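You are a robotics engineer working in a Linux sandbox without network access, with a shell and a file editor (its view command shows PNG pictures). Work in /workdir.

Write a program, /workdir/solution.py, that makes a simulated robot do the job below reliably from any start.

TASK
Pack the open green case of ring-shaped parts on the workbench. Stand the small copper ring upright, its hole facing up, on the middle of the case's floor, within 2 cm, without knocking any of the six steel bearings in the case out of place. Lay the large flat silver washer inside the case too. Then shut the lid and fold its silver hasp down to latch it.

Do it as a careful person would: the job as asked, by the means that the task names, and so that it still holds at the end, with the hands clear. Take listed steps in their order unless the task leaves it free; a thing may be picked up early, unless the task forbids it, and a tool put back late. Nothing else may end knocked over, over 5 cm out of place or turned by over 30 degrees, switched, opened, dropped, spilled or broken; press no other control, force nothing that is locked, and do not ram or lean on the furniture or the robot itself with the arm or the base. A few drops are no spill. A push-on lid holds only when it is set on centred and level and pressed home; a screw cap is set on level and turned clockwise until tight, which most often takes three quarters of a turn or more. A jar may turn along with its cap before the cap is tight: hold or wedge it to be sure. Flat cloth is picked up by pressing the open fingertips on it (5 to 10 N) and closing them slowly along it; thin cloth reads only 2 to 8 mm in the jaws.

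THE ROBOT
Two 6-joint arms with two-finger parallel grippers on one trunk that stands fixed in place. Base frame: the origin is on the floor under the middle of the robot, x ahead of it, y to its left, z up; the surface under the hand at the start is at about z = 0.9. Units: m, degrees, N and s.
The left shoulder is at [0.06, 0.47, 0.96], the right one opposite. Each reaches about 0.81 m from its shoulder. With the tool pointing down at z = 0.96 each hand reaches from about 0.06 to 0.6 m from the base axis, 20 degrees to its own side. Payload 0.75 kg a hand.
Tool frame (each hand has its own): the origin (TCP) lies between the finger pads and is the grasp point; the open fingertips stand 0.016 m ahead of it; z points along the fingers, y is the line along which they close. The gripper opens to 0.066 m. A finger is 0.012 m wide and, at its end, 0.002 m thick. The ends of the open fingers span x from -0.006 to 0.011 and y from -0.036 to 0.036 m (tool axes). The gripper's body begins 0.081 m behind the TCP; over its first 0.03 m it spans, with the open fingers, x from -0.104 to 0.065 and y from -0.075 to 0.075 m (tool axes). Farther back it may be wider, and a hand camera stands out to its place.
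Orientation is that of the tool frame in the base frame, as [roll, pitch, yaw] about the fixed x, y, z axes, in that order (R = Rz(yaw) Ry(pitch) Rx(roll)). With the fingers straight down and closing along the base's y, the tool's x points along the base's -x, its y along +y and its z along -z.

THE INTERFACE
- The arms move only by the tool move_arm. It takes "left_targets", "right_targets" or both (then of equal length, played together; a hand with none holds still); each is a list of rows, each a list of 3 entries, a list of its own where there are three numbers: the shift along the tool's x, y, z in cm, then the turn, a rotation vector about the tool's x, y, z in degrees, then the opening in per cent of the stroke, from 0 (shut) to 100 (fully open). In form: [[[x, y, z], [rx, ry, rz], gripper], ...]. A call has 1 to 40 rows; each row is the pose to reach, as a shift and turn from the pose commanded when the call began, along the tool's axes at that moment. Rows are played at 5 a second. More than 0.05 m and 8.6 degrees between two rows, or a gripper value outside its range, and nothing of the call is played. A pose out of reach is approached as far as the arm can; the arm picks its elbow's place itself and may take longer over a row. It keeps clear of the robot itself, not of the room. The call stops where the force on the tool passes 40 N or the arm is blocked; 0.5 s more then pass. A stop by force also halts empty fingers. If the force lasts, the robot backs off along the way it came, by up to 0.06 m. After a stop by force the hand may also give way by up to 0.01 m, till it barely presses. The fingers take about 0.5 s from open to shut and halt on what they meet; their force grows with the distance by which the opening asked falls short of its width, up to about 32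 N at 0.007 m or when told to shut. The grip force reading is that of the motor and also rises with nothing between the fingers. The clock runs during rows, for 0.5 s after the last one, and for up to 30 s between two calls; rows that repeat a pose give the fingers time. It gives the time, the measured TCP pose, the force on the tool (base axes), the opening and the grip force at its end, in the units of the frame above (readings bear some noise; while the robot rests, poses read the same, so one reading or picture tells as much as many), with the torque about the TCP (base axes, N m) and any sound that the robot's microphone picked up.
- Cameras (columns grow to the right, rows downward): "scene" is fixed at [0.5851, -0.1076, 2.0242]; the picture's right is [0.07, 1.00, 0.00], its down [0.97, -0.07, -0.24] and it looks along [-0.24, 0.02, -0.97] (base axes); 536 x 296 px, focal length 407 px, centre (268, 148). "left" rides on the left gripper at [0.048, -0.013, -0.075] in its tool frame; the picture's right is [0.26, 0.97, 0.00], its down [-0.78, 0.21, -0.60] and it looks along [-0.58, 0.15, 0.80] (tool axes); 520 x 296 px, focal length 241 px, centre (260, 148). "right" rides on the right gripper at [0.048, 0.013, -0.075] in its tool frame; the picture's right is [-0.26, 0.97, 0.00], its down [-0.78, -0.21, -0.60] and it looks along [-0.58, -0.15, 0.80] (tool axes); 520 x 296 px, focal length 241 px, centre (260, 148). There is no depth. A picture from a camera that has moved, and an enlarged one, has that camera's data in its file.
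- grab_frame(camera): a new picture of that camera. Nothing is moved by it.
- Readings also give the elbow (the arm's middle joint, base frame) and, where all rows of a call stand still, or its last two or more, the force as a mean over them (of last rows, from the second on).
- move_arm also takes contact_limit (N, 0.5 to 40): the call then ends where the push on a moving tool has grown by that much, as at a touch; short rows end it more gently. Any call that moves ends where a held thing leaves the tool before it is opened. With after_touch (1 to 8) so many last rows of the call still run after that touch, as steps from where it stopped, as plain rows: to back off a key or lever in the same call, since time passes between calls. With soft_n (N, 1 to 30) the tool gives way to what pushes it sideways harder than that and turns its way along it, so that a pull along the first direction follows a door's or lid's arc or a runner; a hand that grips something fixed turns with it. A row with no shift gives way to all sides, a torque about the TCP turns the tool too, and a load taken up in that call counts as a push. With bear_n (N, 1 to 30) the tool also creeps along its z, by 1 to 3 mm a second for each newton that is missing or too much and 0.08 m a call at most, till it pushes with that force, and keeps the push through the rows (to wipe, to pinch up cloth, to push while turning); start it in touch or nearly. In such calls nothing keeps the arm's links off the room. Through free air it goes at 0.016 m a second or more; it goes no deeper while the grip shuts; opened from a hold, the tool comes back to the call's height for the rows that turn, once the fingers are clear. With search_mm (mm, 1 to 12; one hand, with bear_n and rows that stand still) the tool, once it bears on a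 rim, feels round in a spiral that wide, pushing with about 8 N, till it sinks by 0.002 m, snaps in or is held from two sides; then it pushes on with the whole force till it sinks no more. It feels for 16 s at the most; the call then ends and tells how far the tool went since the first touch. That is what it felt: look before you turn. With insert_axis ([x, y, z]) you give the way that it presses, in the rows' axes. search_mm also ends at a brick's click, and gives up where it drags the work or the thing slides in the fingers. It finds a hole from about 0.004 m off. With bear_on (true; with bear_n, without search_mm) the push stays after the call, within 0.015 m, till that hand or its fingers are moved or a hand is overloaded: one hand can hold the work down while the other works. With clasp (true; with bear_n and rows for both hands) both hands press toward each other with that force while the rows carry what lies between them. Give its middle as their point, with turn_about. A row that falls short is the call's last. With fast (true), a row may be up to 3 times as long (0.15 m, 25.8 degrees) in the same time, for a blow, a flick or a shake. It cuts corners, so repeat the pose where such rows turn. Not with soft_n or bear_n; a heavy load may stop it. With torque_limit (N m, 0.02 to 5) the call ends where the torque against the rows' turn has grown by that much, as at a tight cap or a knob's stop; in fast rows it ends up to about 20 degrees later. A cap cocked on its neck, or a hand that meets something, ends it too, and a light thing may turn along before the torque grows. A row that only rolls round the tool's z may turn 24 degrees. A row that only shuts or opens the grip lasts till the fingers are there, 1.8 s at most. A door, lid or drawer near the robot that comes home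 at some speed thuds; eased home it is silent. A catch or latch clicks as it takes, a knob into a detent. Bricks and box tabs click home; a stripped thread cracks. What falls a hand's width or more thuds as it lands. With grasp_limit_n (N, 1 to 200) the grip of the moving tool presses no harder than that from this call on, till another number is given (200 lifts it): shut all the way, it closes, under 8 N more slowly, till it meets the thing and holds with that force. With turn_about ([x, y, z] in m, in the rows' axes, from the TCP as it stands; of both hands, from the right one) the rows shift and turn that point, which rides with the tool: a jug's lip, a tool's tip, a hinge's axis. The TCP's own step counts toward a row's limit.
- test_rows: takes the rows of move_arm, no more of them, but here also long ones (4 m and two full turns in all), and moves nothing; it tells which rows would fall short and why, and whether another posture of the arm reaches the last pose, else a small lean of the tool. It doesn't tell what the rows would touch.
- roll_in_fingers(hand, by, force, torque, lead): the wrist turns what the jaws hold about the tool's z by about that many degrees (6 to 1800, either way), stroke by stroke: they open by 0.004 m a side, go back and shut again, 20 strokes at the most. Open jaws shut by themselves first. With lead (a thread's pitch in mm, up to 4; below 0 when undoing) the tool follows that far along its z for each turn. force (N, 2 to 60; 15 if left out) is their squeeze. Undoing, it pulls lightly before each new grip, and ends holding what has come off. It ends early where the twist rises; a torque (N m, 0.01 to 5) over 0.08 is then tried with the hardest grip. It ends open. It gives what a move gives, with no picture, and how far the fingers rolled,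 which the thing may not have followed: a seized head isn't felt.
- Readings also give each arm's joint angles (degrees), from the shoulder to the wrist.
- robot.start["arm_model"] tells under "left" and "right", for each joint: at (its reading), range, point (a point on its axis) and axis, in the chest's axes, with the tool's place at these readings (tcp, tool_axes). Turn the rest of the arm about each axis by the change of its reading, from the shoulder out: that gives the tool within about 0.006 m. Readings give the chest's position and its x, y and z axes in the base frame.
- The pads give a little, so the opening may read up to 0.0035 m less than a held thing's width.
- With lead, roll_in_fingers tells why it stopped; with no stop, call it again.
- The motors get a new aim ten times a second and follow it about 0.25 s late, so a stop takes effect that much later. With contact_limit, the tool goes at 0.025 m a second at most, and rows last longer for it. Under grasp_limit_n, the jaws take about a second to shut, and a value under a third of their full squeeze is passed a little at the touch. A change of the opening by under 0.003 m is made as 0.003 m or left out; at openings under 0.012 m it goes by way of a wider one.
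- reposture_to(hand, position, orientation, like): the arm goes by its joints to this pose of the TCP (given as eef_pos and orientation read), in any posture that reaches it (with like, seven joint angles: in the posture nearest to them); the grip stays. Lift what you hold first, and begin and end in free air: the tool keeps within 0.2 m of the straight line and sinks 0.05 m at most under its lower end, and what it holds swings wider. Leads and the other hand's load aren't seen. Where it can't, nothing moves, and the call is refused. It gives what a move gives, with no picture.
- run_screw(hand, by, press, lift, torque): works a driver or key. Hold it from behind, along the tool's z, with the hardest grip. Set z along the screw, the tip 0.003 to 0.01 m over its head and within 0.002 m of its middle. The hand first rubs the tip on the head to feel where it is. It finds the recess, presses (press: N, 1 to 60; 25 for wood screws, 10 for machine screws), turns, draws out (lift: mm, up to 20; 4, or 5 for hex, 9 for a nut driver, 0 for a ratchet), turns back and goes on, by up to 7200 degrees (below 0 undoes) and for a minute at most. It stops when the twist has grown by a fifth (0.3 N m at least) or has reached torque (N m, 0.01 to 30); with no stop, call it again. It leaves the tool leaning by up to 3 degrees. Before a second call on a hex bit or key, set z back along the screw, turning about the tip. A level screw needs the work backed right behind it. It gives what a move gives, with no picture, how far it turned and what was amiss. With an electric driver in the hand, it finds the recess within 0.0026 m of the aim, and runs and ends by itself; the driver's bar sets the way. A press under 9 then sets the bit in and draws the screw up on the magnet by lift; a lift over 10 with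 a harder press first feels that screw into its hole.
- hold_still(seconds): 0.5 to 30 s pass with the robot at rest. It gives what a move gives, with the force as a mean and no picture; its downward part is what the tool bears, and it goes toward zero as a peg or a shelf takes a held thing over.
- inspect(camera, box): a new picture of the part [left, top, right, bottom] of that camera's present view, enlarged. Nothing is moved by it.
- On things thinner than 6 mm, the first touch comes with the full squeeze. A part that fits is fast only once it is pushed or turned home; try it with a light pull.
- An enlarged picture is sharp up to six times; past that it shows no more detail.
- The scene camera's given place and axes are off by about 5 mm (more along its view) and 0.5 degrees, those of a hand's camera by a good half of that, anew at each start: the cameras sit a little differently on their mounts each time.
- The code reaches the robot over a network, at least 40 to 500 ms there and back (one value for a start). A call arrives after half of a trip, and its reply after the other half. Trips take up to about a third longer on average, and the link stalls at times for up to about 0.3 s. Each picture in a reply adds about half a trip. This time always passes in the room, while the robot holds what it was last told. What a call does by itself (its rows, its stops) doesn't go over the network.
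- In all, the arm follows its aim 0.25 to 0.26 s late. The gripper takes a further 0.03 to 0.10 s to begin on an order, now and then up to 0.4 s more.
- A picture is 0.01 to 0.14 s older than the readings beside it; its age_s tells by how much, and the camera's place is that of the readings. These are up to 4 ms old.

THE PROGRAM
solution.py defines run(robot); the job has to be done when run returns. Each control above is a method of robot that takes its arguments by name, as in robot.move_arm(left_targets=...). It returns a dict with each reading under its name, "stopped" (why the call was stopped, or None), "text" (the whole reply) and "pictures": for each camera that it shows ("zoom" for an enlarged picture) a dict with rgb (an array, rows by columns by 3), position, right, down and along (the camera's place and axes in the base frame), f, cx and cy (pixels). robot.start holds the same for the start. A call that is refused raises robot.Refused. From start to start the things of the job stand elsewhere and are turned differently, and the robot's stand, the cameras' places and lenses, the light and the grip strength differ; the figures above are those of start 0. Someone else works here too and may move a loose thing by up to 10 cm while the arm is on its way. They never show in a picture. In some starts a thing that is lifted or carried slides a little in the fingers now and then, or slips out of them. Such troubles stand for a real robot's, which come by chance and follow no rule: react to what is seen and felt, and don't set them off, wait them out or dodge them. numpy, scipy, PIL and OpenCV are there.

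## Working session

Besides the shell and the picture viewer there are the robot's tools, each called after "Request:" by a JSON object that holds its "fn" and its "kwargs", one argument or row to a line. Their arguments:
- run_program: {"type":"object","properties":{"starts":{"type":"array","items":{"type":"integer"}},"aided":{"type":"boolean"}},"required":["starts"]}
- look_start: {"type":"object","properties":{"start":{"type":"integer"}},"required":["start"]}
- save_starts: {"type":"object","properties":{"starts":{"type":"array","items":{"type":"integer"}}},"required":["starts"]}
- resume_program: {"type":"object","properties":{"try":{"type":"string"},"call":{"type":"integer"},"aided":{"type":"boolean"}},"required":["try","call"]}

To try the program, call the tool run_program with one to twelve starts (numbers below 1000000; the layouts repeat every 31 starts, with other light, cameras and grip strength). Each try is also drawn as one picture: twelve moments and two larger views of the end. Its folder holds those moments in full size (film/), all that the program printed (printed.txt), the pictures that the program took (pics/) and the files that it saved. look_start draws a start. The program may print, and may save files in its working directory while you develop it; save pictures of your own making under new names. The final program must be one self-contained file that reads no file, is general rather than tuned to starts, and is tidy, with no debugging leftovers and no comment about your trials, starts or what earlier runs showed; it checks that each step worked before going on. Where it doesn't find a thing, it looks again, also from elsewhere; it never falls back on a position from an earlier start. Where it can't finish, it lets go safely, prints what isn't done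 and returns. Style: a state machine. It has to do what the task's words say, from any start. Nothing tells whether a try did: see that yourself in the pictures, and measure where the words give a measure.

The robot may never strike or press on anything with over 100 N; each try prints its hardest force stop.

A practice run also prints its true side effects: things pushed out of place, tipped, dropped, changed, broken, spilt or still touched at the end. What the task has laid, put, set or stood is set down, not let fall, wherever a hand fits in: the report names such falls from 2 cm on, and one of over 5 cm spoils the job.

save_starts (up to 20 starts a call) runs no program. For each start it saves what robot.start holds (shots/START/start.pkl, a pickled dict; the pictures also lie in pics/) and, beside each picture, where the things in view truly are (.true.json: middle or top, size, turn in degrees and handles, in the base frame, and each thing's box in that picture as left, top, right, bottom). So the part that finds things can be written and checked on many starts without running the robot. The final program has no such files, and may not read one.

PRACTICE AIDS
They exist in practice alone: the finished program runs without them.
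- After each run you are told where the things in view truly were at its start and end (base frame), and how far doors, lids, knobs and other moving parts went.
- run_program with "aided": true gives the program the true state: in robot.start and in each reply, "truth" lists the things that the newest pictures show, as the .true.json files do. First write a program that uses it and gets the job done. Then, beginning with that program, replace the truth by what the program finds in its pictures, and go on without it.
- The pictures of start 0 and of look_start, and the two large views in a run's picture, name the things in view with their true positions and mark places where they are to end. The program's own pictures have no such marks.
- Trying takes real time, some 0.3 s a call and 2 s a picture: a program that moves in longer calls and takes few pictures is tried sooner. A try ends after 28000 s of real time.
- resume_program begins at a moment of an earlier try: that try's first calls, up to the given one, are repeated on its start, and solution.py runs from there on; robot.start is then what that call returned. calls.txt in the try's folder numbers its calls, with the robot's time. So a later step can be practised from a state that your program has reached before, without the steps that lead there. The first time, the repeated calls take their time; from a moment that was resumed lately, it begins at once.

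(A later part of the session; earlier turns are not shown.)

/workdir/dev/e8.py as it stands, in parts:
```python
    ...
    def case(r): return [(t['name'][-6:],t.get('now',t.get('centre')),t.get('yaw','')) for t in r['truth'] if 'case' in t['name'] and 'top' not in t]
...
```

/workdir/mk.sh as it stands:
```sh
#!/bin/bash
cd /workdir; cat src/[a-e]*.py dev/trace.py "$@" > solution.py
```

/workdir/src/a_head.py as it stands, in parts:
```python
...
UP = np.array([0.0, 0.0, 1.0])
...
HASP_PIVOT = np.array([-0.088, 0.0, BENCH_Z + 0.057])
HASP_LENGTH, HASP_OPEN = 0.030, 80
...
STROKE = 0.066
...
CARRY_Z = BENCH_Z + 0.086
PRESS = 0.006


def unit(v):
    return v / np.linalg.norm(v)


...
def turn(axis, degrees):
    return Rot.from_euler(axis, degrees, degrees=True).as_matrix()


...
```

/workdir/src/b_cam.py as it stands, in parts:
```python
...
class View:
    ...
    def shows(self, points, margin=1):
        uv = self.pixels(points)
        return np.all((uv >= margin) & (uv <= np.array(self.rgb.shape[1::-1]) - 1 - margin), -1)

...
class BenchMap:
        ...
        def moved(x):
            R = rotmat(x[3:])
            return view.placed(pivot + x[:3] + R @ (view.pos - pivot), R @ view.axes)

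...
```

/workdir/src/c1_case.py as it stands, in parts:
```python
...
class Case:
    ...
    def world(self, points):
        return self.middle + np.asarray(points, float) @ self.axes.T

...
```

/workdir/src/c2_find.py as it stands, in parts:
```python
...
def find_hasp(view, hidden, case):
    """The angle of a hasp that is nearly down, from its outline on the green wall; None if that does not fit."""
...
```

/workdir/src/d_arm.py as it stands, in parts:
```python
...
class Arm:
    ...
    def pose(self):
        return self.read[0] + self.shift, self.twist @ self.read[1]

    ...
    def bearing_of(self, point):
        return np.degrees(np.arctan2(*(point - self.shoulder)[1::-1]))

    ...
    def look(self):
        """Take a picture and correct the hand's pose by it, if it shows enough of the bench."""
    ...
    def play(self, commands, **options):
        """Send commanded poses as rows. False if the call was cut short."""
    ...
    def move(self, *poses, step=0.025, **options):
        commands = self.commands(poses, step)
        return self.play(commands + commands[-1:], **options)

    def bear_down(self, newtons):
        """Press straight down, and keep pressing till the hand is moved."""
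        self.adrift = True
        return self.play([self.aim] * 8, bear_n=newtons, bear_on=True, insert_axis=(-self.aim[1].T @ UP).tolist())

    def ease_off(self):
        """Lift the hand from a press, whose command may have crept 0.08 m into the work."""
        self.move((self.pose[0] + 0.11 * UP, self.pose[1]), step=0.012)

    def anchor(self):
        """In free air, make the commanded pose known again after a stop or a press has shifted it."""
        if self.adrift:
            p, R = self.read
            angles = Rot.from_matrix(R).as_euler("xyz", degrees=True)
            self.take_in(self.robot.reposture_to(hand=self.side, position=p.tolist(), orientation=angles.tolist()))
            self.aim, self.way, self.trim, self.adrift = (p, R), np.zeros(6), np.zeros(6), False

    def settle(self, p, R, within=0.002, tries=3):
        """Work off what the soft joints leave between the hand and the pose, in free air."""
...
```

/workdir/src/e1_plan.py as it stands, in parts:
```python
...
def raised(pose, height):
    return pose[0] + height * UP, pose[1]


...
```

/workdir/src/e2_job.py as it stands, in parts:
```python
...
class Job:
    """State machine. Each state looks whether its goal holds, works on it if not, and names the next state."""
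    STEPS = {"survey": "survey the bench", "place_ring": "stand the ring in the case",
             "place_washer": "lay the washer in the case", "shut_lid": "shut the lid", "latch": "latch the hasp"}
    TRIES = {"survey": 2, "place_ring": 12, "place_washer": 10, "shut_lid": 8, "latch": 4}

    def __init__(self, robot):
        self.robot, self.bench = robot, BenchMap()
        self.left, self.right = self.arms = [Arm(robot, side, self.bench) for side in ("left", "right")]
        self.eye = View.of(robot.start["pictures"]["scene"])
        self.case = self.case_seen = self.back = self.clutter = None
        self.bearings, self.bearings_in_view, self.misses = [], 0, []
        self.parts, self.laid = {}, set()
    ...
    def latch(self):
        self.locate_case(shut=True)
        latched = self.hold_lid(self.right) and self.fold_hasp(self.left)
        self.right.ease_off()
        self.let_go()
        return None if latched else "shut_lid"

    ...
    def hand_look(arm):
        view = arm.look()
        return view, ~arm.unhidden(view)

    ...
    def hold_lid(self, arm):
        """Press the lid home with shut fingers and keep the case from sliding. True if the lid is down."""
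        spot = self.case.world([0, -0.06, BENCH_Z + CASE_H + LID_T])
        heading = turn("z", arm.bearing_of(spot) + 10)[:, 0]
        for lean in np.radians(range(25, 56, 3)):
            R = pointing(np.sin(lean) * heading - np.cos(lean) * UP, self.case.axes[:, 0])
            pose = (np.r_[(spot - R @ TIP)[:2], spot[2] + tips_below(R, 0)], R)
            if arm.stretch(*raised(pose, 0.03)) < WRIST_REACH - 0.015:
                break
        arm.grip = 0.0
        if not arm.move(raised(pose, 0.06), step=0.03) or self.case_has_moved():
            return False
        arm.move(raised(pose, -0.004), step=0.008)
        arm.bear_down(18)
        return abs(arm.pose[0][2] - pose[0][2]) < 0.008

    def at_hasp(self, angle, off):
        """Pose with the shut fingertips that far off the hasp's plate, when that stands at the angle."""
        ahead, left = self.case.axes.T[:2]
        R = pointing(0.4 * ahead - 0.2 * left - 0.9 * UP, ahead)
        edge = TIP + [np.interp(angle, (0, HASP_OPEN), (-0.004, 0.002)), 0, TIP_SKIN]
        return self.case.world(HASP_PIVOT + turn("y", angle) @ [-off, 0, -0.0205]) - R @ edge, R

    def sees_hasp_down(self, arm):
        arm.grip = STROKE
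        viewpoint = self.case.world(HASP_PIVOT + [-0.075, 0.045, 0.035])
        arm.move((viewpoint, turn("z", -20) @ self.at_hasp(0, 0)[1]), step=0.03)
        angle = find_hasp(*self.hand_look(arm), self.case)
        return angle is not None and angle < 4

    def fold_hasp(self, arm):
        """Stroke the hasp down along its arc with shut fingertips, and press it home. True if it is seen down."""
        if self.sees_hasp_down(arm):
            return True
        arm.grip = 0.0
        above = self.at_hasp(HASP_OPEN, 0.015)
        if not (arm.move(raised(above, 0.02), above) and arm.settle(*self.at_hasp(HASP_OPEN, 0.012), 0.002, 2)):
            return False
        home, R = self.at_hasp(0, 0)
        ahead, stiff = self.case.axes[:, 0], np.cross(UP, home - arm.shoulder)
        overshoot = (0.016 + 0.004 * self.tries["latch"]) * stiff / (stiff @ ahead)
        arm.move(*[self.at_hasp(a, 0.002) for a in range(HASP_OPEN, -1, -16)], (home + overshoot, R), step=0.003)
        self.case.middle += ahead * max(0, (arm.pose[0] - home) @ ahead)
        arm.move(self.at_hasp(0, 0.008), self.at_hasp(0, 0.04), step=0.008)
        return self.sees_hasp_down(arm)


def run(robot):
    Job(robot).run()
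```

```bash
cd /workdir && python - <<'EOF'
p='src/e2_job.py'; s=open(p).read()
a=s.index("    def sees_hasp_down"); b=s.index("def run(robot)")
s=s[:a]+'''    def sees_hasp_down(self, arm):
        """Look along the case's wall, where the hasp's slant shows."""
        arm.grip = STROKE
        viewpoint = self.case.world(HASP_PIVOT + [-0.052, 0.08, 0.032])
        arm.move((viewpoint, turn("z", -48) @ self.at_hasp(0, 0)[1]), step=0.03)
        angle = find_hasp(*self.hand_look(arm), self.case)
        return angle is not None and angle < 2.5

    def fold_hasp(self, arm, overshoot):
        """Stroke the hasp down along its arc with shut fingertips, and press it home. True if it is seen down."""
        arm.grip = 0.0
        if not arm.move(raised(self.at_hasp(0, 0.07), 0.055), step=0.03):
            return False
        arm.look()
        above = self.at_hasp(HASP_OPEN, 0.015)
        if not (arm.move(raised(above, 0.02), above) and arm.settle(*self.at_hasp(HASP_OPEN, 0.012), 0.002, 2)):
            return False
        home, R = self.at_hasp(0, 0)
        ahead, swing = self.case.axes[:, 0], np.cross(UP, home - arm.shoulder)
        pressed = home + overshoot * swing / (swing @ ahead)
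        arm.move(*[self.at_hasp(a, 0.002) for a in range(HASP_OPEN, -1, -16)], (pressed, R), step=0.003)
        self.case.middle += ahead * max(0, (arm.pose[0] - home) @ ahead)
        arm.move(self.at_hasp(0, 0.008), self.at_hasp(0, 0.04), step=0.008)
        return self.sees_hasp_down(arm)


'''+s[b:]
s=s.replace("latched = self.hold_lid(self.right) and self.fold_hasp(self.left)","latched = self.hold_lid(self.right) and any(self.fold_hasp(self.left, push) for push in HASP_PUSHES)")
s=s.replace("arm.bear_down(18)","arm.bear_down(25)").replace('"latch": 4}','"latch": 3}')
open(p,'w').write(s)
p='src/a_head.py'; s=open(p).read()
s=s.replace("PRESS = 0.006\n","PRESS = 0.006\nHASP_PUSHES = 0.014, 0.020, 0.026\n")
open(p,'w').write(s)
p='src/d_arm.py'; s=open(p).read()
a=s.index("    def bear_down"); b=s.index("    def ease_off")
s=s[:a]+'''    def bear_down(self, newtons):
        """Press down till the hand is moved; a little toward the shoulder, as the soft arm spreads under the load."""
        self.adrift = True
        way = unit(-UP - 0.15 * turn("z", self.bearing_of(self.read[0]))[:, 0])
        return self.play([self.aim] * 8, bear_n=newtons, bear_on=True, insert_axis=(self.aim[1].T @ way).tolist())

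'''+s[b:]
open(p,'w').write(s)
EOF
echo "Job.place_ring = lambda job: 'shut_lid'" > dev/lidonly.py; ./mk.sh dev/lidonly.py
cat > t_lat.py <<'EOF'
import sys,glob,pickle,re,numpy as np
np.set_printoptions(precision=0,suppress=True,linewidth=200)
for run in sorted(sum([glob.glob('runs/%s*'%a) for a in sys.argv[1:]],[])):
    log=pickle.load(open(run+'/log.pkl','rb')); T=open(run+'/trace.txt').read()
    def tru(i,name,key='centre'): return [np.array(t[key]) for l in log[:i+1] for t in l[2].get('truth',[]) if t['name']==name and key in t][-1]
    c0=tru(0,'bearing case lid')[1]; ref=np.array([0.449,round(c0*20)/20])
    o=[]
    for m in re.finditer(r'(\d+) t\d+ (shut_lid latch|look left (\w+)|find_hasp (\S+)|latch None)',T[T.index('shut_lid shut_lid'):]):
        i=int(m.group(1)); d=(tru(i,'bearing case lid')[:2]-ref)*1000
        o.append('%s%s'%({'s':'shut','f':'H%s/%.1f '%((m.group(4) or '')[:4],tru(i,'bearing case hasp','now'))}.get(m.group(2)[0],m.group(3) or 'end'),d))
    F=re.findall(r'bear_down .*\] (\[.*\])',T)
    print(run[5:],' '.join(o),F)
EOF
```

```text
(no output)
```

Request:
{"fn": "run_program", "kwargs": {
  "starts": [29,11,26,27],
  "aided": true
}}

```text
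start 29: the program ran to its end; ended at 96 s after 49 calls; force stops 0; side effects: none; picture: runs/029_start29/film.png
truly, at the start (base frame, m): copper ferrule middle [0.39, -0.113, 0.908], turned -94.0 degrees; bearing case top [0.45, 0.1, 0.905], turned -90.0 degrees; ball bearing middle [0.41, 0.1, 0.908], turned -87.0 degrees; ball bearing middle [0.485, 0.1, 0.908], turned -95.0 degrees; fender washer middle [0.427, 0.359, 0.901], turned 134.0 degrees; bearing case lid middle [0.57, 0.099, 1.027], turned to 110.0 degrees (shut 0.0, open 110.0); bearing case hasp middle [0.606, 0.1, 1.125], turned to 80.0 degrees (shut 0.0, open 80.0); brass knob middle [0.4, -0.23, 0.913], turned 0.0 degrees; moisture meter switch middle [0.577, 0.471, 0.93], slid to -0.0 (shut 0.0, open 0.012); cordless driver chuck middle [0.63, 0.326, 1.094], turned to -0.0 degrees (shut 0.0, open 360.0); moisture meter middle [0.569, 0.518, 0.913], turned 100.0 degrees; ball bearing middle [0.41, 0.18, 0.908], turned -93.0 degrees; walnut serving board middle [0.63, -0.51, 0.91], turned 90.0 degrees; ball bearing middle [0.485, 0.18, 0.908], turned -95.0 degrees; cordless driver trigger middle [0.684, 0.316, 1.051], slid to -0.0 (shut 0.0, open 0.008); cordless driver direction switch middle [0.691, 0.319, 1.07], slid to 0.0 (shut 0.0, open 0.008)
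truly, at the end (base frame, m): copper ferrule middle [0.39, -0.113, 0.908], turned -94.0 degrees; fender washer middle [0.427, 0.359, 0.901], turned 134.0 degrees; bearing case lid middle [0.46, 0.096, 0.954], turned to -0.0 degrees (shut 0.0, open 110.0); bearing case hasp middle [0.372, 0.101, 0.94], turned to -0.0 degrees (shut 0.0, open 80.0); brass knob middle [0.4, -0.23, 0.913], turned 0.0 degrees; moisture meter switch middle [0.577, 0.471, 0.93], slid to -0.0 (shut 0.0, open 0.012); moisture meter middle [0.569, 0.518, 0.913], turned 100.0 degrees
truly, parts that move: bearing case lid turns from 0 (shut) to 110 (open) degrees: 110 at the start, -0 to 110 on the way, -0 at the end; bearing case hasp turns from 0 (shut) to 80 (open) degrees: 80 at the start, -0 to 80 on the way, -0 at the end; moisture meter switch slides from 0 (shut) to 12 (open) mm: -0 at the start, -0 to -0 on the way, -0 at the end; cordless driver chuck turns from 0 (shut) to 360 (open) degrees: -0 at the start, -0 to -0 on the way, -0 at the end; cordless driver trigger slides from 0 (shut) to 8 (open) mm: -0 at the start, -0 to -0 on the way, -0 at the end; cordless driver direction switch slides from 0 (shut) to 8 (open) mm: 0 at the start, 0 to 0 on the way, 0 at the end; centre top bench drawer slides from 0 (shut) to 380 (open) mm: 0 at the start, 0 to 0 on the way, 0 at the end; centre middle bench drawer slides from 0 (shut) to 380 (open) mm: 0 at the start, 0 to 0 on the way, 0 at the end
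Done: the ring and the washer are in the case, the lid is shut and the hasp is latched.

start 11: the program ran to its end; ended at 99 s after 48 calls; force stops 0; side effects: none; picture: runs/029_start11/film.png
truly, at the start (base frame, m): copper ferrule middle [0.525, -0.255, 0.908], turned -145.0 degrees; bearing case top [0.45, -0.05, 0.905], turned -90.0 degrees; ball bearing middle [0.41, -0.05, 0.908], turned -87.0 degrees; ball bearing middle [0.485, -0.05, 0.908], turned -95.0 degrees; fender washer middle [0.422, 0.319, 0.901], turned 62.0 degrees; bearing case lid middle [0.57, -0.051, 1.027], turned to 110.0 degrees (shut 0.0, open 110.0); bearing case hasp middle [0.606, -0.05, 1.125], turned to 80.0 degrees (shut 0.0, open 80.0); brass knob middle [0.4, -0.38, 0.913], turned 0.0 degrees; started nail middle [0.62, -0.45, 0.975], slid to 0.0 (shut 0.0, open 0.025); bar clamp middle [0.6, 0.659, 0.912], turned 0.0 degrees; moisture meter middle [0.569, 0.368, 0.913], turned 100.0 degrees; moisture meter switch middle [0.577, 0.321, 0.93], slid to -0.0 (shut 0.0, open 0.012); bar clamp jaw middle [0.555, 0.656, 0.912], slid to -0.0 (shut 0.0, open 0.16); shelf beam middle [0.62, -0.37, 0.93], turned 90.0 degrees; bar clamp pad middle [0.547, 0.69, 0.912], slid to 0.0 (shut 0.0, open 0.024); ball bearing middle [0.41, -0.13, 0.908], turned -95.0 degrees
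truly, at the end (base frame, m): copper ferrule middle [0.525, -0.255, 0.908], turned -145.0 degrees; fender washer middle [0.422, 0.319, 0.901], turned 62.0 degrees; bearing case lid middle [0.452, -0.05, 0.954], turned to -0.0 degrees (shut 0.0, open 110.0); bearing case hasp middle [0.363, -0.048, 0.94], turned to -0.0 degrees (shut 0.0, open 80.0); brass knob middle [0.4, -0.38, 0.913], turned 0.0 degrees; bar clamp middle [0.6, 0.659, 0.912], turned 0.0 degrees
truly, parts that move: bearing case lid turns from 0 (shut) to 110 (open) degrees: 110 at the start, -0 to 110 on the way, -0 at the end; bearing case hasp turns from 0 (shut) to 80 (open) degrees: 80 at the start, -0 to 80 on the way, -0 at the end; started nail slides from 0 (shut) to 25 (open) mm: 0 at the start, 0 to 0 on the way, 0 at the end; moisture meter switch slides from 0 (shut) to 12 (open) mm: -0 at the start, -0 to -0 on the way, -0 at the end; bar clamp jaw slides from 0 (shut) to 160 (open) mm: -0 at the start, -0 to -0 on the way, -0 at the end; bar clamp pad slides from 0 (shut) to 24 (open) mm: 0 at the start, 0 to 0 on the way, 0 at the end; cordless driver chuck turns from 0 (shut) to 360 (open) degrees: -0 at the start, -0 to -0 on the way, -0 at the end; centre top bench drawer slides from 0 (shut) to 380 (open) mm: 0 at the start, 0 to 0 on the way, 0 at the end
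Done: the ring and the washer are in the case, the lid is shut and the hasp is latched.

start 26: the program ran to its end; ended at 95 s after 47 calls; force stops 0; side effects: none; picture: runs/029_start26/film.png
truly, at the start (base frame, m): copper ferrule middle [0.334, -0.174, 0.908], turned 178.0 degrees; bearing case top [0.45, 0.05, 0.905], turned -90.0 degrees; ball bearing middle [0.41, 0.05, 0.908], turned -87.0 degrees; ball bearing middle [0.485, 0.05, 0.908], turned -95.0 degrees; fender washer middle [0.42, 0.312, 0.901], turned -30.0 degrees; bearing case lid middle [0.57, 0.049, 1.027], turned to 110.0 degrees (shut 0.0, open 110.0); bearing case hasp middle [0.606, 0.05, 1.125], turned to 80.0 degrees (shut 0.0, open 80.0); brass knob middle [0.4, -0.28, 0.913], turned 0.0 degrees; moisture meter switch middle [0.577, 0.421, 0.93], slid to -0.0 (shut 0.0, open 0.012); moisture meter middle [0.569, 0.468, 0.913], turned 100.0 degrees; cordless driver chuck middle [0.63, 0.276, 1.094], turned to -0.0 degrees (shut 0.0, open 360.0); walnut serving board middle [0.63, -0.56, 0.91], turned 90.0 degrees; bar clamp middle [0.6, 0.759, 0.912], turned 0.0 degrees; north top bench drawer middle [0.479, 0.545, 0.77], slid to 0.0 (shut 0.0, open 0.38); ball bearing middle [0.41, 0.13, 0.908], turned -93.0 degrees; shelf beam middle [0.62, -0.27, 0.93], turned 90.0 degrees
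truly, at the end (base frame, m): copper ferrule middle [0.334, -0.174, 0.908], turned 178.0 degrees; fender washer middle [0.42, 0.312, 0.901], turned -30.0 degrees; bearing case lid middle [0.452, 0.05, 0.954], turned to -0.0 degrees (shut 0.0, open 110.0); bearing case hasp middle [0.363, 0.052, 0.94], turned to -0.0 degrees (shut 0.0, open 80.0); brass knob middle [0.4, -0.28, 0.913], turned 0.0 degrees; moisture meter switch middle [0.577, 0.421, 0.93], slid to -0.0 (shut 0.0, open 0.012); moisture meter middle [0.569, 0.468, 0.913], turned 100.0 degrees
truly, parts that move: bearing case lid turns from 0 (shut) to 110 (open) degrees: 110 at the start, -0 to 110 on the way, -0 at the end; bearing case hasp turns from 0 (shut) to 80 (open) degrees: 80 at the start, -0 to 80 on the way, -0 at the end; moisture meter switch slides from 0 (shut) to 12 (open) mm: -0 at the start, -0 to -0 on the way, -0 at the end; cordless driver chuck turns from 0 (shut) to 360 (open) degrees: -0 at the start, -0 to -0 on the way, -0 at the end; north top bench drawer slides from 0 (shut) to 380 (open) mm: 0 at the start, 0 to 0 on the way, 0 at the end; old nail slides from 0 (shut) to 25 (open) mm: 16 at the start, 16 to 16 on the way, 16 at the end; centre top bench drawer slides from 0 (shut) to 380 (open) mm: 0 at the start, 0 to 0 on the way, 0 at the end
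Done: the ring and the washer are in the case, the lid is shut and the hasp is latched.

start 27: the program ran to its end; ended at 97 s after 52 calls; force stops 0; side effects: none; picture: runs/029_start27/film.png
truly, at the start (base frame, m): bearing case top [0.45, 0.05, 0.905], turned -90.0 degrees; ball bearing middle [0.41, 0.05, 0.908], turned -87.0 degrees; ball bearing middle [0.485, 0.05, 0.908], turned -95.0 degrees; fender washer middle [0.444, 0.294, 0.901], turned 24.0 degrees; bearing case lid middle [0.57, 0.049, 1.027], turned to 110.0 degrees (shut 0.0, open 110.0); bearing case hasp middle [0.606, 0.05, 1.125], turned to 80.0 degrees (shut 0.0, open 80.0); brass knob middle [0.4, -0.28, 0.913], turned 0.0 degrees; moisture meter switch middle [0.577, 0.421, 0.93], slid to -0.0 (shut 0.0, open 0.012); moisture meter middle [0.569, 0.468, 0.913], turned 100.0 degrees; started nail middle [0.62, -0.35, 0.975], slid to 0.0 (shut 0.0, open 0.025); cordless driver chuck middle [0.63, 0.276, 1.094], turned to -0.0 degrees (shut 0.0, open 360.0); walnut serving board middle [0.63, -0.56, 0.91], turned 90.0 degrees; south top bench drawer middle [0.479, -0.435, 0.77], slid to -0.0 (shut 0.0, open 0.38); bar clamp middle [0.6, 0.759, 0.912], turned 0.0 degrees; north top bench drawer middle [0.479, 0.545, 0.77], slid to 0.0 (shut 0.0, open 0.38); ball bearing middle [0.41, 0.13, 0.908], turned -93.0 degrees
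truly, at the end (base frame, m): copper ferrule middle [0.436, -0.135, 0.908], turned -79.0 degrees; fender washer middle [0.444, 0.294, 0.901], turned 24.0 degrees; bearing case lid middle [0.447, 0.041, 0.954], turned to -0.0 degrees (shut 0.0, open 110.0); bearing case hasp middle [0.359, 0.045, 0.94], turned to -0.0 degrees (shut 0.0, open 80.0); brass knob middle [0.4, -0.28, 0.913], turned 0.0 degrees; moisture meter middle [0.569, 0.468, 0.913], turned 100.0 degrees; moisture meter switch middle [0.577, 0.421, 0.93], slid to -0.0 (shut 0.0, open 0.012)
truly, parts that move: bearing case lid turns from 0 (shut) to 110 (open) degrees: 110 at the start, -0 to 110 on the way, -0 at the end; bearing case hasp turns from 0 (shut) to 80 (open) degrees: 80 at the start, -0 to 80 on the way, -0 at the end; moisture meter switch slides from 0 (shut) to 12 (open) mm: -0 at the start, -0 to -0 on the way, -0 at the end; started nail slides from 0 (shut) to 25 (open) mm: 0 at the start, 0 to 0 on the way, 0 at the end; cordless driver chuck turns from 0 (shut) to 360 (open) degrees: -0 at the start, -0 to -0 on the way, -0 at the end; south top bench drawer slides from 0 (shut) to 380 (open) mm: -0 at the start, -0 to -0 on the way, -0 at the end; north top bench drawer slides from 0 (shut) to 380 (open) mm: 0 at the start, 0 to 0 on the way, 0 at the end; centre top bench drawer slides from 0 (shut) to 380 (open) mm: 0 at the start, 0 to 0 on the way, 0 at the end
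Done: the ring and the washer are in the case, the lid is shut and the hasp is latched.
```

```bash
cd /workdir && python t_lat.py 029; for s in 29 27; do awk '/shut_lid latch/{p=1} p' runs/029_start$s/trace.txt | grep -vE "find_bearings|sightings|ferrule|fender" | cut -c1-150; done
```

```text
029_start11 shut[ 0. -1.] True[2. 1.] True[4. 2.] H-0.6/-0.0 [4. 2.] end[3. 0.] ['[4.1, 3.2, 31.6]']
029_start26 shut[ 0. -1.] True[1. 1.] True[4. 2.] H-0.2/-0.0 [4. 2.] end[3. 0.] ['[6.9, 6.6, 29.2]']
029_start27 shut[ 0. -1.] True[ 0. -1.] True[ 3. -1.] H-1.3/-0.0 [ 3. -1.] end[-2. -9.] ['[11.7, 11.5, 24.5]']
029_start29 shut[ 0. -1.] True[1. 0.] True[11. -4.] H-0.2/0.0 [11. -4.] end[11. -4.] ['[8.2, 11.9, 29.8]']
32 t54 shut_lid latch
33 t54 find_case Case([450.8  91.6] 0.0 0.0)
34 t60 move r True to [ 449.7   23.3 1038.1] err [ 0.4  0.9 -3.2] 0.8 F [-10.9 -14.9  -3.7] open 0.0
35 t60 case_has_moved False
36 t63 move r True to [449.7  23.3 974.1] err [-0.6  1.2  4. ] 0.6 F [11.9 14.6 14.5] open 0.0
37 t65 bear_down [448.9  24.  977.6] [8.2, 11.9, 29.8]
37 t65 hold_lid True
   = truth 38 bearing case ([451, 101, 924], '', 0)
38 t69 move l True to [ 284.9   95.1 1007.3] err [-1.   0.3  1.6] 0.7 F [-4.6 12.4 -2.6] open 0.0
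39 t69 look left True [ -3.  -13.7  -1.1] [ 0.  -1.1 -0.1] mount True
40 t71 move l True to [337.7  95.7 986.4] err [-2.2  0.9  2. ] 0.4 F [ 0.2 -2.5  6.7] open 0.0
41 t72 move l True to [338.2  95.7 983.4] err [ 0.8  0.6 -3.4] 0.3 F [ 0.6 -1.3  6.4] open 0.0
   = truth 42 bearing case hasp 0
   = truth 42 bearing case ([461, 99, 924], '', 0)
42 t77 move l True to [368.9 106.2 952.3] err [-7.  -5.7 -4.7] 0.9 F [-15.4   5.3   0.8] open 0.0
   = truth 43 bearing case ([461, 97, 924], '', 0)
43 t80 move l True to [322.   95.1 952.3] err [-10.7  -4.2  -2. ] 0.7 F [  9.1 -12.5  -1.5] open 0.0
44 t83 move l True to [317.9 171.6 989. ] err [-6.3 -3.4 -0.3] 0.2 F [  9.5 -10.9  -0.2] open 66.0
45 t83 look left True [ -1.3 -10.5  -1.3] [ 0.4 -1.1  0.5] mount True
45 t83 find_hasp -0.2446905452825059
45 t83 fold_hasp True
46 t87 move r True to [ 448.9   24.  1087.6] err [ -0.7 -10.8   8.6] 7.2 F [-13.  -17.7  -9.9] open 0.0
47 t90 move l True to [ 209.9  470.1 1160. ] err [-3.3 -4.4  1.1] 1.1 F [ -6.   -2.3 -10.5] open 66.0
49 t96 move r True to [ 209.9 -469.9 1160. ] err [-0.7  0.8 -1.8] 0.5 F [8.5 2.8 7.6] open 0.0
49 t96 latch None
35 t56 shut_lid latch
36 t56 find_case Case([461.9  42.8] -0.3 0.0)
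37 t61 move r True to [ 461.1  -23.3 1038.9] err [  0.7   0.5 -10. ] 1.1 F [-20.8 -22.2 -11.4] open 0.0
38 t61 case_has_moved False
39 t64 move r True to [461.1 -23.3 974.9] err [-0.2 -0.1  1.8] 0.5 F [19.5 20.9  6.5] open 0.0
40 t66 bear_down [460.2 -24.6 976.7] [11.7, 11.5, 24.5]
40 t66 hold_lid True
41 t70 move l True to [ 296.    47.2 1007.3] err [-1.3 -0.4 -0.3] 0.5 F [-5.3 16.1 -3.2] open 0.0
42 t70 look left True [  4.9 -12.6   2.1] [-1.3 -0.7 -2.8] mount True
43 t72 move l True to [348.7  47.5 986.4] err [ 0.3 -2.3  1.9] 0.5 F [ 0.8 -3.6  6.7] open 0.0
44 t74 move l True to [349.2  47.5 983.4] err [ 0.6  0.5 -2.1] 0.4 F [ 0.5 -2.9  7.4] open 0.0
   = truth 45 bearing case hasp 0
   = truth 45 bearing case ([453, 49, 924], '', 0)
45 t79 move l True to [380.1  57.  952.3] err [-14.5  -7.2  -3.6] 1.3 F [-14.2   0.7   4.2] open 0.0
46 t81 move l True to [326.   47.1 952.3] err [ 1.7  2.5 -5.3] 0.7 F [  8.8 -16.7  -0.7] open 0.0
47 t84 move l True to [322.4 123.6 989. ] err [ 2.9  1.3 -1.5] 0.6 F [ 4.2 -6.3 -5.5] open 66.0
48 t84 look left True [  9.3 -10.4   3.1] [-1.7 -2.5 -1.3] mount True
48 t84 find_hasp -1.3032889270642511
48 t84 fold_hasp True
   = truth 49 bearing case ([448, 42, 924], '', 0)
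49 t88 move r True to [ 460.2  -24.6 1086.7] err [ -4.   -7.5 -69.3] 1.1 F [-13.2 -15.6  -8.2] open 0.0
50 t91 move l True to [ 210.   470.2 1160.1] err [-4.8 -0.7 -4.8] 1.2 F [ -6.   -1.4 -14.1] open 66.0
52 t97 move r True to [ 210.  -469.8 1160.1] err [ 1.2  2.  -3. ] 0.4 F [ 1.2  1.8 -9. ] open 0.0
52 t97 latch None
```

```bash
cd /workdir && python - <<'EOF'
import pickle,numpy as np
log=pickle.load(open('runs/029_start29/log.pkl','rb'))
for i in (37,38,41,42,43,44,46):
    n,k,r=log[i]
    print(i,n,r['stopped'],'R',r['right_eef_pos'],r['right_orientation'],r['right_contact_force'],'L',r['left_eef_pos'],r['left_contact_force'])
print(log[37][2]['text']); print(log[42][2]['text'])
EOF
```

```text
37 move_arm None R [0.4464, 0.0428, 0.9779] [145.8, 20.8, 172.7] [8.2, 11.9, 29.8] L [0.2113, 0.4762, 1.1656] [1.4, 0.0, 0.3]
38 move_arm None R [0.4464, 0.0432, 0.9778] [145.2, 21.0, 172.4] [7.9, 9.9, 32.1] L [0.2848, 0.1091, 1.0082] [-4.6, 12.4, -2.6]
41 move_arm None R [0.4465, 0.0432, 0.9778] [145.0, 21.0, 172.4] [4.6, 7.1, 30.6] L [0.342, 0.1095, 0.9814] [0.6, -1.3, 6.4]
42 move_arm None R [0.4529, 0.0412, 0.978] [143.9, 21.8, 171.4] [14.0, 14.6, 34.1] L [0.3652, 0.1135, 0.9492] [-15.4, 5.3, 0.8]
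43 move_arm None R [0.4518, 0.0418, 0.9805] [143.6, 21.7, 171.2] [-5.0, -5.6, -2.5] L [0.3148, 0.1045, 0.9517] [9.1, -12.5, -1.5]
44 move_arm None R [0.452, 0.0417, 0.9805] [143.6, 21.7, 171.2] [-3.5, -4.9, -1.3] L [0.3139, 0.179, 0.9917] [9.5, -10.9, -0.2]
46 move_arm None R [0.4467, 0.031, 1.0976] [139.0, 23.7, 167.1] [-13.0, -17.7, -9.9] L [0.3134, 0.1795, 0.9915] [7.6, -8.2, -1.3]
t: 65.3
left_eef_pos: [0.2113, 0.4762, 1.1656]
left_orientation: [-178.9, 0.2, 179.1]
left_contact_force: [1.4, 0.0, 0.3]
left_mean force: [1.47, -0.03, 0.55]
left_wrist_torque: [0.01, -0.04, 0.05]
left_opening: 0.066
left_grasp_force: 0.1
left_joint angles: [-3.8, -34.7, 0.0, 100.1, 1.2, 114.5, -4.3]
left_elbow: [-0.0609, 0.462, 1.2412]
right_eef_pos: [0.4464, 0.0428, 0.9779]
right_orientation: [145.8, 20.8, 172.7]
right_contact_force: [8.2, 11.9, 29.8]
right_mean force: [8.59, 11.94, 23.04]
right_still pressing with: 25
right_wrist_torque: [-0.3, 0.62, 0.08]
right_opening: 0.0
right_grasp_force: 23.5
right_joint angles: [52.5, 34.4, 0.0, 63.6, 2.5, 42.8, 52.0]
right_elbow: [0.1932, -0.2972, 1.174]
right joints allow a turn about the tool's z of: [120.0, -220.0]
chest position: [-0.0006, -0.0001, 0.96]
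chest axes: [[1.0, 0.0, 0.0005], [0.0, 1.0, 0.0002], [-0.0005, -0.0002, 1.0]]
t: 77.3
left_eef_pos: [0.3652, 0.1135, 0.9492]
left_orientation: [-166.4, 21.2, -175.0]
left_contact_force: [-15.4, 5.3, 0.8]
left_wrist_torque: [0.25, 0.15, 0.0]
left_opening: 0.0
left_grasp_force: 26.4
left_joint angles: [53.8, 10.6, 0.0, 101.7, -14.4, 45.7, 64.3]
left_elbow: [0.1268, 0.3779, 1.244]
right_eef_pos: [0.4529, 0.0412, 0.978]
right_orientation: [143.9, 21.8, 171.4]
right_contact_force: [14.0, 14.6, 34.1]
right_still pressing with: 25
right_wrist_torque: [-0.14, 0.7, -0.02]
right_opening: 0.0
right_grasp_force: 23.8
right_joint angles: [52.0, 33.9, 0.0, 65.3, 2.6, 39.5, 51.9]
right_elbow: [0.1939, -0.2989, 1.176]
left joints allow a turn about the tool's z of: [240.0, -110.0]
chest position: [-0.0005, -0.0001, 0.9598]
chest axes: [[1.0, 0.0, 0.0007], [0.0, 1.0, 0.0001], [-0.0007, -0.0001, 1.0]]
```

```bash
cd /workdir && python - <<'EOF'
import pickle
log=pickle.load(open('runs/029_start29/log.pkl','rb'))
print([k for k in log[42][2] if 'press' in k],[k for k in log[43][2] if 'press' in k]); print([l for l in log[43][2]['text'].split('\n') if not l.startswith(('left_','right_'))])
p='src/d_arm.py'; s=open(p).read()
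a=s.index("    def bear_down"); b=s.index("    def anchor")
s=s[:a]+'''    def press_line(self):
        """Down, and a little toward the shoulder, as the soft arm spreads under a load."""
        return unit(-UP - 0.12 * turn("z", self.bearing_of(self.read[0]))[:, 0])

    def bear_down(self, newtons):
        """Press, and keep pressing till the hand is moved."""
        self.adrift = True
        self.play([self.aim] * 8, bear_n=newtons, bear_on=True, insert_axis=(self.aim[1].T @ self.press_line()).tolist())

    def is_bearing(self):
        return self.side + "_still pressing with" in self.robot.hold_still(seconds=0.5)

    def ease_off(self):
        """Lift the hand from a press, whose command may have crept 0.08 m into the work."""
        self.move((self.pose[0] - 0.11 * self.press_line(), self.pose[1]), step=0.012)

'''+s[b:]
open(p,'w').write(s)
p='src/e2_job.py'; s=open(p).read()
s=s.replace("arm.bear_down(25)","arm.bear_down(21)")
s=s.replace('''        latched = self.hold_lid(self.right) and any(self.fold_hasp(self.left, push) for push in HASP_PUSHES)
''','''        latched = False
        if self.hold_lid(self.right):
            for overshoot in HASP_OVERSHOOTS:
                latched = self.fold_hasp(self.left, overshoot)
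                if latched or not self.right.is_bearing():
                    break
''')
open(p,'w').write(s)
p='src/a_head.py'; s=open(p).read()
s=s.replace("HASP_PUSHES = 0.014, 0.020, 0.026","HASP_OVERSHOOTS = 0.007, 0.012, 0.017, 0.023, 0.030")
open(p,'w').write(s)
EOF
./mk.sh dev/lidonly.py
```

```text
['right_still pressing with'] []
['t: 79.9', "left joints allow a turn about the tool's z of: [250.0, -100.0]", 'chest position: [0.0, -0.0001, 0.96]', 'chest axes: [[1.0, 0.0, 0.0], [0.0, 1.0, 0.0], [0.0, 0.0, 1.0]]']
```

Request:
{"fn": "run_program", "kwargs": {
  "starts": [29,11,27,30],
  "aided": true
}}

```text
start 29: the program ran to its end; ended at 95 s after 49 calls; force stops 0; side effects: none; picture: runs/030_start29/film.png
truly, at the start (base frame, m): copper ferrule middle [0.39, -0.113, 0.908], turned -94.0 degrees; bearing case top [0.45, 0.1, 0.905], turned -90.0 degrees; ball bearing middle [0.41, 0.1, 0.908], turned -87.0 degrees; ball bearing middle [0.485, 0.1, 0.908], turned -95.0 degrees; fender washer middle [0.427, 0.359, 0.901], turned 134.0 degrees; bearing case lid middle [0.57, 0.099, 1.027], turned to 110.0 degrees (shut 0.0, open 110.0); bearing case hasp middle [0.606, 0.1, 1.125], turned to 80.0 degrees (shut 0.0, open 80.0); brass knob middle [0.4, -0.23, 0.913], turned 0.0 degrees; moisture meter switch middle [0.577, 0.471, 0.93], slid to -0.0 (shut 0.0, open 0.012); cordless driver chuck middle [0.63, 0.326, 1.094], turned to -0.0 degrees (shut 0.0, open 360.0); moisture meter middle [0.569, 0.518, 0.913], turned 100.0 degrees; ball bearing middle [0.41, 0.18, 0.908], turned -93.0 degrees; walnut serving board middle [0.63, -0.51, 0.91], turned 90.0 degrees; ball bearing middle [0.485, 0.18, 0.908], turned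 -95.0 degrees; cordless driver trigger middle [0.684, 0.316, 1.051], slid to -0.0 (shut 0.0, open 0.008); cordless driver direction switch middle [0.691, 0.319, 1.07], slid to 0.0 (shut 0.0, open 0.008)
truly, at the end (base frame, m): copper ferrule middle [0.39, -0.113, 0.908], turned -94.0 degrees; fender washer middle [0.427, 0.359, 0.901], turned 134.0 degrees; bearing case lid middle [0.453, 0.1, 0.954], turned to -0.0 degrees (shut 0.0, open 110.0); bearing case hasp middle [0.364, 0.102, 0.94], turned to -0.0 degrees (shut 0.0, open 80.0); brass knob middle [0.4, -0.23, 0.913], turned 0.0 degrees; moisture meter switch middle [0.577, 0.471, 0.93], slid to -0.0 (shut 0.0, open 0.012); moisture meter middle [0.569, 0.518, 0.913], turned 100.0 degrees; cordless driver chuck middle [0.63, 0.326, 1.094], turned to -0.0 degrees (shut 0.0, open 360.0)
truly, parts that move: bearing case lid turns from 0 (shut) to 110 (open) degrees: 110 at the start, -0 to 110 on the way, -0 at the end; bearing case hasp turns from 0 (shut) to 80 (open) degrees: 80 at the start, -0 to 80 on the way, -0 at the end; moisture meter switch slides from 0 (shut) to 12 (open) mm: -0 at the start, -0 to -0 on the way, -0 at the end; cordless driver chuck turns from 0 (shut) to 360 (open) degrees: -0 at the start, -0 to -0 on the way, -0 at the end; cordless driver trigger slides from 0 (shut) to 8 (open) mm: -0 at the start, -0 to -0 on the way, -0 at the end; cordless driver direction switch slides from 0 (shut) to 8 (open) mm: 0 at the start, 0 to 0 on the way, 0 at the end; centre top bench drawer slides from 0 (shut) to 380 (open) mm: 0 at the start, 0 to 0 on the way, 0 at the end; centre middle bench drawer slides from 0 (shut) to 380 (open) mm: 0 at the start, 0 to 0 on the way, 0 at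 the end
Done: the ring and the washer are in the case, the lid is shut and the hasp is latched.

start 11: the program ran to its end; ended at 135 s after 64 calls; force stops 0; side effects: none; picture: runs/030_start11/film.png
truly, at the start (base frame, m): copper ferrule middle [0.525, -0.255, 0.908], turned -145.0 degrees; bearing case top [0.45, -0.05, 0.905], turned -90.0 degrees; ball bearing middle [0.41, -0.05, 0.908], turned -87.0 degrees; ball bearing middle [0.485, -0.05, 0.908], turned -95.0 degrees; fender washer middle [0.422, 0.319, 0.901], turned 62.0 degrees; bearing case lid middle [0.57, -0.051, 1.027], turned to 110.0 degrees (shut 0.0, open 110.0); bearing case hasp middle [0.606, -0.05, 1.125], turned to 80.0 degrees (shut 0.0, open 80.0); brass knob middle [0.4, -0.38, 0.913], turned 0.0 degrees; started nail middle [0.62, -0.45, 0.975], slid to 0.0 (shut 0.0, open 0.025); bar clamp middle [0.6, 0.659, 0.912], turned 0.0 degrees; moisture meter middle [0.569, 0.368, 0.913], turned 100.0 degrees; moisture meter switch middle [0.577, 0.321, 0.93], slid to -0.0 (shut 0.0, open 0.012); bar clamp jaw middle [0.555, 0.656, 0.912], slid to -0.0 (shut 0.0, open 0.16); shelf beam middle [0.62, -0.37, 0.93], turned 90.0 degrees; bar clamp pad middle [0.547, 0.69, 0.912], slid to 0.0 (shut 0.0, open 0.024); ball bearing middle [0.41, -0.13, 0.908], turned -95.0 degrees
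truly, at the end (base frame, m): copper ferrule middle [0.525, -0.255, 0.908], turned -145.0 degrees; fender washer middle [0.422, 0.319, 0.901], turned 62.0 degrees; bearing case lid middle [0.453, -0.048, 0.954], turned to -0.0 degrees (shut 0.0, open 110.0); bearing case hasp middle [0.365, -0.048, 0.94], turned to -0.0 degrees (shut 0.0, open 80.0); brass knob middle [0.4, -0.38, 0.913], turned 0.0 degrees; bar clamp middle [0.6, 0.659, 0.912], turned 0.0 degrees
truly, parts that move: bearing case lid turns from 0 (shut) to 110 (open) degrees: 110 at the start, -0 to 110 on the way, -0 at the end; bearing case hasp turns from 0 (shut) to 80 (open) degrees: 80 at the start, -0 to 80 on the way, -0 at the end; started nail slides from 0 (shut) to 25 (open) mm: 0 at the start, 0 to 0 on the way, 0 at the end; moisture meter switch slides from 0 (shut) to 12 (open) mm: -0 at the start, -0 to -0 on the way, -0 at the end; bar clamp jaw slides from 0 (shut) to 160 (open) mm: -0 at the start, -0 to -0 on the way, -0 at the end; bar clamp pad slides from 0 (shut) to 24 (open) mm: 0 at the start, 0 to 0 on the way, 0 at the end; cordless driver chuck turns from 0 (shut) to 360 (open) degrees: -0 at the start, -0 to -0 on the way, -0 at the end; centre top bench drawer slides from 0 (shut) to 380 (open) mm: 0 at the start, 0 to 0 on the way, 0 at the end
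Done: the ring and the washer are in the case, the lid is shut and the hasp is latched.

start 27: the program ran to its end; ended at 96 s after 52 calls; force stops 0; side effects: none; picture: runs/030_start27/film.png
truly, at the start (base frame, m): bearing case top [0.45, 0.05, 0.905], turned -90.0 degrees; ball bearing middle [0.41, 0.05, 0.908], turned -87.0 degrees; ball bearing middle [0.485, 0.05, 0.908], turned -95.0 degrees; fender washer middle [0.444, 0.294, 0.901], turned 24.0 degrees; bearing case lid middle [0.57, 0.049, 1.027], turned to 110.0 degrees (shut 0.0, open 110.0); bearing case hasp middle [0.606, 0.05, 1.125], turned to 80.0 degrees (shut 0.0, open 80.0); brass knob middle [0.4, -0.28, 0.913], turned 0.0 degrees; moisture meter switch middle [0.577, 0.421, 0.93], slid to -0.0 (shut 0.0, open 0.012); moisture meter middle [0.569, 0.468, 0.913], turned 100.0 degrees; started nail middle [0.62, -0.35, 0.975], slid to 0.0 (shut 0.0, open 0.025); cordless driver chuck middle [0.63, 0.276, 1.094], turned to -0.0 degrees (shut 0.0, open 360.0); walnut serving board middle [0.63, -0.56, 0.91], turned 90.0 degrees; south top bench drawer middle [0.479, -0.435, 0.77], slid to -0.0 (shut 0.0, open 0.38); bar clamp middle [0.6, 0.759, 0.912], turned 0.0 degrees; north top bench drawer middle [0.479, 0.545, 0.77], slid to 0.0 (shut 0.0, open 0.38); ball bearing middle [0.41, 0.13, 0.908], turned -93.0 degrees
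truly, at the end (base frame, m): copper ferrule middle [0.436, -0.135, 0.908], turned -79.0 degrees; fender washer middle [0.444, 0.294, 0.901], turned 24.0 degrees; bearing case lid middle [0.451, 0.05, 0.954], turned to -0.0 degrees (shut 0.0, open 110.0); bearing case hasp middle [0.363, 0.051, 0.94], turned to -0.0 degrees (shut 0.0, open 80.0); brass knob middle [0.4, -0.28, 0.913], turned 0.0 degrees; moisture meter middle [0.569, 0.468, 0.913], turned 100.0 degrees; moisture meter switch middle [0.577, 0.421, 0.93], slid to -0.0 (shut 0.0, open 0.012)
truly, parts that move: bearing case lid turns from 0 (shut) to 110 (open) degrees: 110 at the start, -0 to 110 on the way, -0 at the end; bearing case hasp turns from 0 (shut) to 80 (open) degrees: 80 at the start, -0 to 80 on the way, -0 at the end; moisture meter switch slides from 0 (shut) to 12 (open) mm: -0 at the start, -0 to -0 on the way, -0 at the end; started nail slides from 0 (shut) to 25 (open) mm: 0 at the start, 0 to 0 on the way, 0 at the end; cordless driver chuck turns from 0 (shut) to 360 (open) degrees: -0 at the start, -0 to -0 on the way, -0 at the end; south top bench drawer slides from 0 (shut) to 380 (open) mm: -0 at the start, -0 to -0 on the way, -0 at the end; north top bench drawer slides from 0 (shut) to 380 (open) mm: 0 at the start, 0 to 0 on the way, 0 at the end; centre top bench drawer slides from 0 (shut) to 380 (open) mm: 0 at the start, 0 to 0 on the way, 0 at the end
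Done: the ring and the washer are in the case, the lid is shut and the hasp is latched.

start 30: the program ran to its end; ended at 123 s after 57 calls; force stops 0; side effects: none; picture: runs/030_start30/film.png
truly, at the start (base frame, m): bearing case top [0.45, 0.05, 0.905], turned -90.0 degrees; ball bearing middle [0.41, 0.05, 0.908], turned -87.0 degrees; ball bearing middle [0.485, 0.05, 0.908], turned -95.0 degrees; fender washer middle [0.427, 0.386, 0.901], turned 43.0 degrees; bearing case lid middle [0.57, 0.049, 1.027], turned to 110.0 degrees (shut 0.0, open 110.0); bearing case hasp middle [0.606, 0.05, 1.125], turned to 80.0 degrees (shut 0.0, open 80.0); brass knob middle [0.4, -0.28, 0.913], turned 0.0 degrees; moisture meter switch middle [0.577, 0.421, 0.93], slid to -0.0 (shut 0.0, open 0.012); moisture meter middle [0.569, 0.468, 0.913], turned 100.0 degrees; started nail middle [0.62, -0.35, 0.975], slid to 0.0 (shut 0.0, open 0.025); cordless driver chuck middle [0.63, 0.276, 1.094], turned to -0.0 degrees (shut 0.0, open 360.0); walnut serving board middle [0.63, -0.56, 0.91], turned 90.0 degrees; south top bench drawer middle [0.479, -0.435, 0.77], slid to -0.0 (shut 0.0, open 0.38); bar clamp middle [0.6, 0.759, 0.912], turned 0.0 degrees; north top bench drawer middle [0.479, 0.545, 0.77], slid to 0.0 (shut 0.0, open 0.38); ball bearing middle [0.41, 0.13, 0.908], turned -93.0 degrees
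truly, at the end (base frame, m): copper ferrule middle [0.293, -0.181, 0.908], turned -7.0 degrees; fender washer middle [0.427, 0.386, 0.901], turned 43.0 degrees; bearing case lid middle [0.452, 0.052, 0.954], turned to -0.0 degrees (shut 0.0, open 110.0); bearing case hasp middle [0.364, 0.053, 0.94], turned to -0.0 degrees (shut 0.0, open 80.0); brass knob middle [0.4, -0.28, 0.913], turned 0.0 degrees; moisture meter switch middle [0.577, 0.421, 0.93], slid to -0.0 (shut 0.0, open 0.012); moisture meter middle [0.569, 0.468, 0.913], turned 100.0 degrees
truly, parts that move: bearing case lid turns from 0 (shut) to 110 (open) degrees: 110 at the start, -0 to 110 on the way, -0 at the end; bearing case hasp turns from 0 (shut) to 80 (open) degrees: 80 at the start, -0 to 80 on the way, -0 at the end; moisture meter switch slides from 0 (shut) to 12 (open) mm: -0 at the start, -0 to -0 on the way, -0 at the end; started nail slides from 0 (shut) to 25 (open) mm: 0 at the start, 0 to 0 on the way, 0 at the end; cordless driver chuck turns from 0 (shut) to 360 (open) degrees: -0 at the start, -0 to -0 on the way, -0 at the end; south top bench drawer slides from 0 (shut) to 380 (open) mm: -0 at the start, -0 to -0 on the way, -0 at the end; north top bench drawer slides from 0 (shut) to 380 (open) mm: 0 at the start, 0 to 0 on the way, 0 at the end; centre top bench drawer slides from 0 (shut) to 380 (open) mm: 0 at the start, 0 to 0 on the way, 0 at the end
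Done: the ring and the washer are in the case, the lid is shut and the hasp is latched.
```

```bash
cd /workdir && python t_lat.py 030
```

```text
030_start11 shut[ 0. -1.] True[2. 1.] True[3. 1.] H17.1/20.4 [3. 1.] True[3. 2.] True[4. 2.] H2.93/4.4 [4. 2.] True[4. 2.] True[4. 2.] H-0.8/-0.0 [4. 2.] end[4. 2.] ['[3.9, 3.4, 27.5]']
030_start27 shut[ 0. -1.] True[ 0. -1.] True[1. 0.] H-0.9/-0.0 [1. 0.] end[2. 0.] ['[10.0, 10.0, 22.9]']
030_start29 shut[ 0. -1.] True[1. 0.] True[4. 1.] H-0.5/-0.0 [4. 1.] end[4. 0.] ['[6.8, 10.3, 26.2]']
030_start30 shut[ 0. -1.] True[1. 1.] True[3. 2.] H2.84/2.6 [3. 2.] True[3. 2.] True[3. 2.] H0.35/-0.0 [3. 2.] end[3. 2.] ['[7.2, 8.1, 27.5]']
```

```bash
cd /workdir && python - <<'EOF'
p='src/e2_job.py'; s=open(p).read()
s=s.replace("angle < 2.5","angle < 2")
s=s.replace('''                if latched or not self.right.is_bearing():
                    break
''','''                if latched or not self.right.is_bearing():
                    break
            self.left.adrift |= not latched
''')
open(p,'w').write(s)
p='sm.py'; s=open(p).read()
s=s.replace("'latch',len(re.findall(r'\\d latch \\w+\\n',T))","'strokes',len(re.findall(r'fold_hasp',T))")
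open(p,'w').write(s)
EOF
./mk.sh
```

```text
(no output)
```

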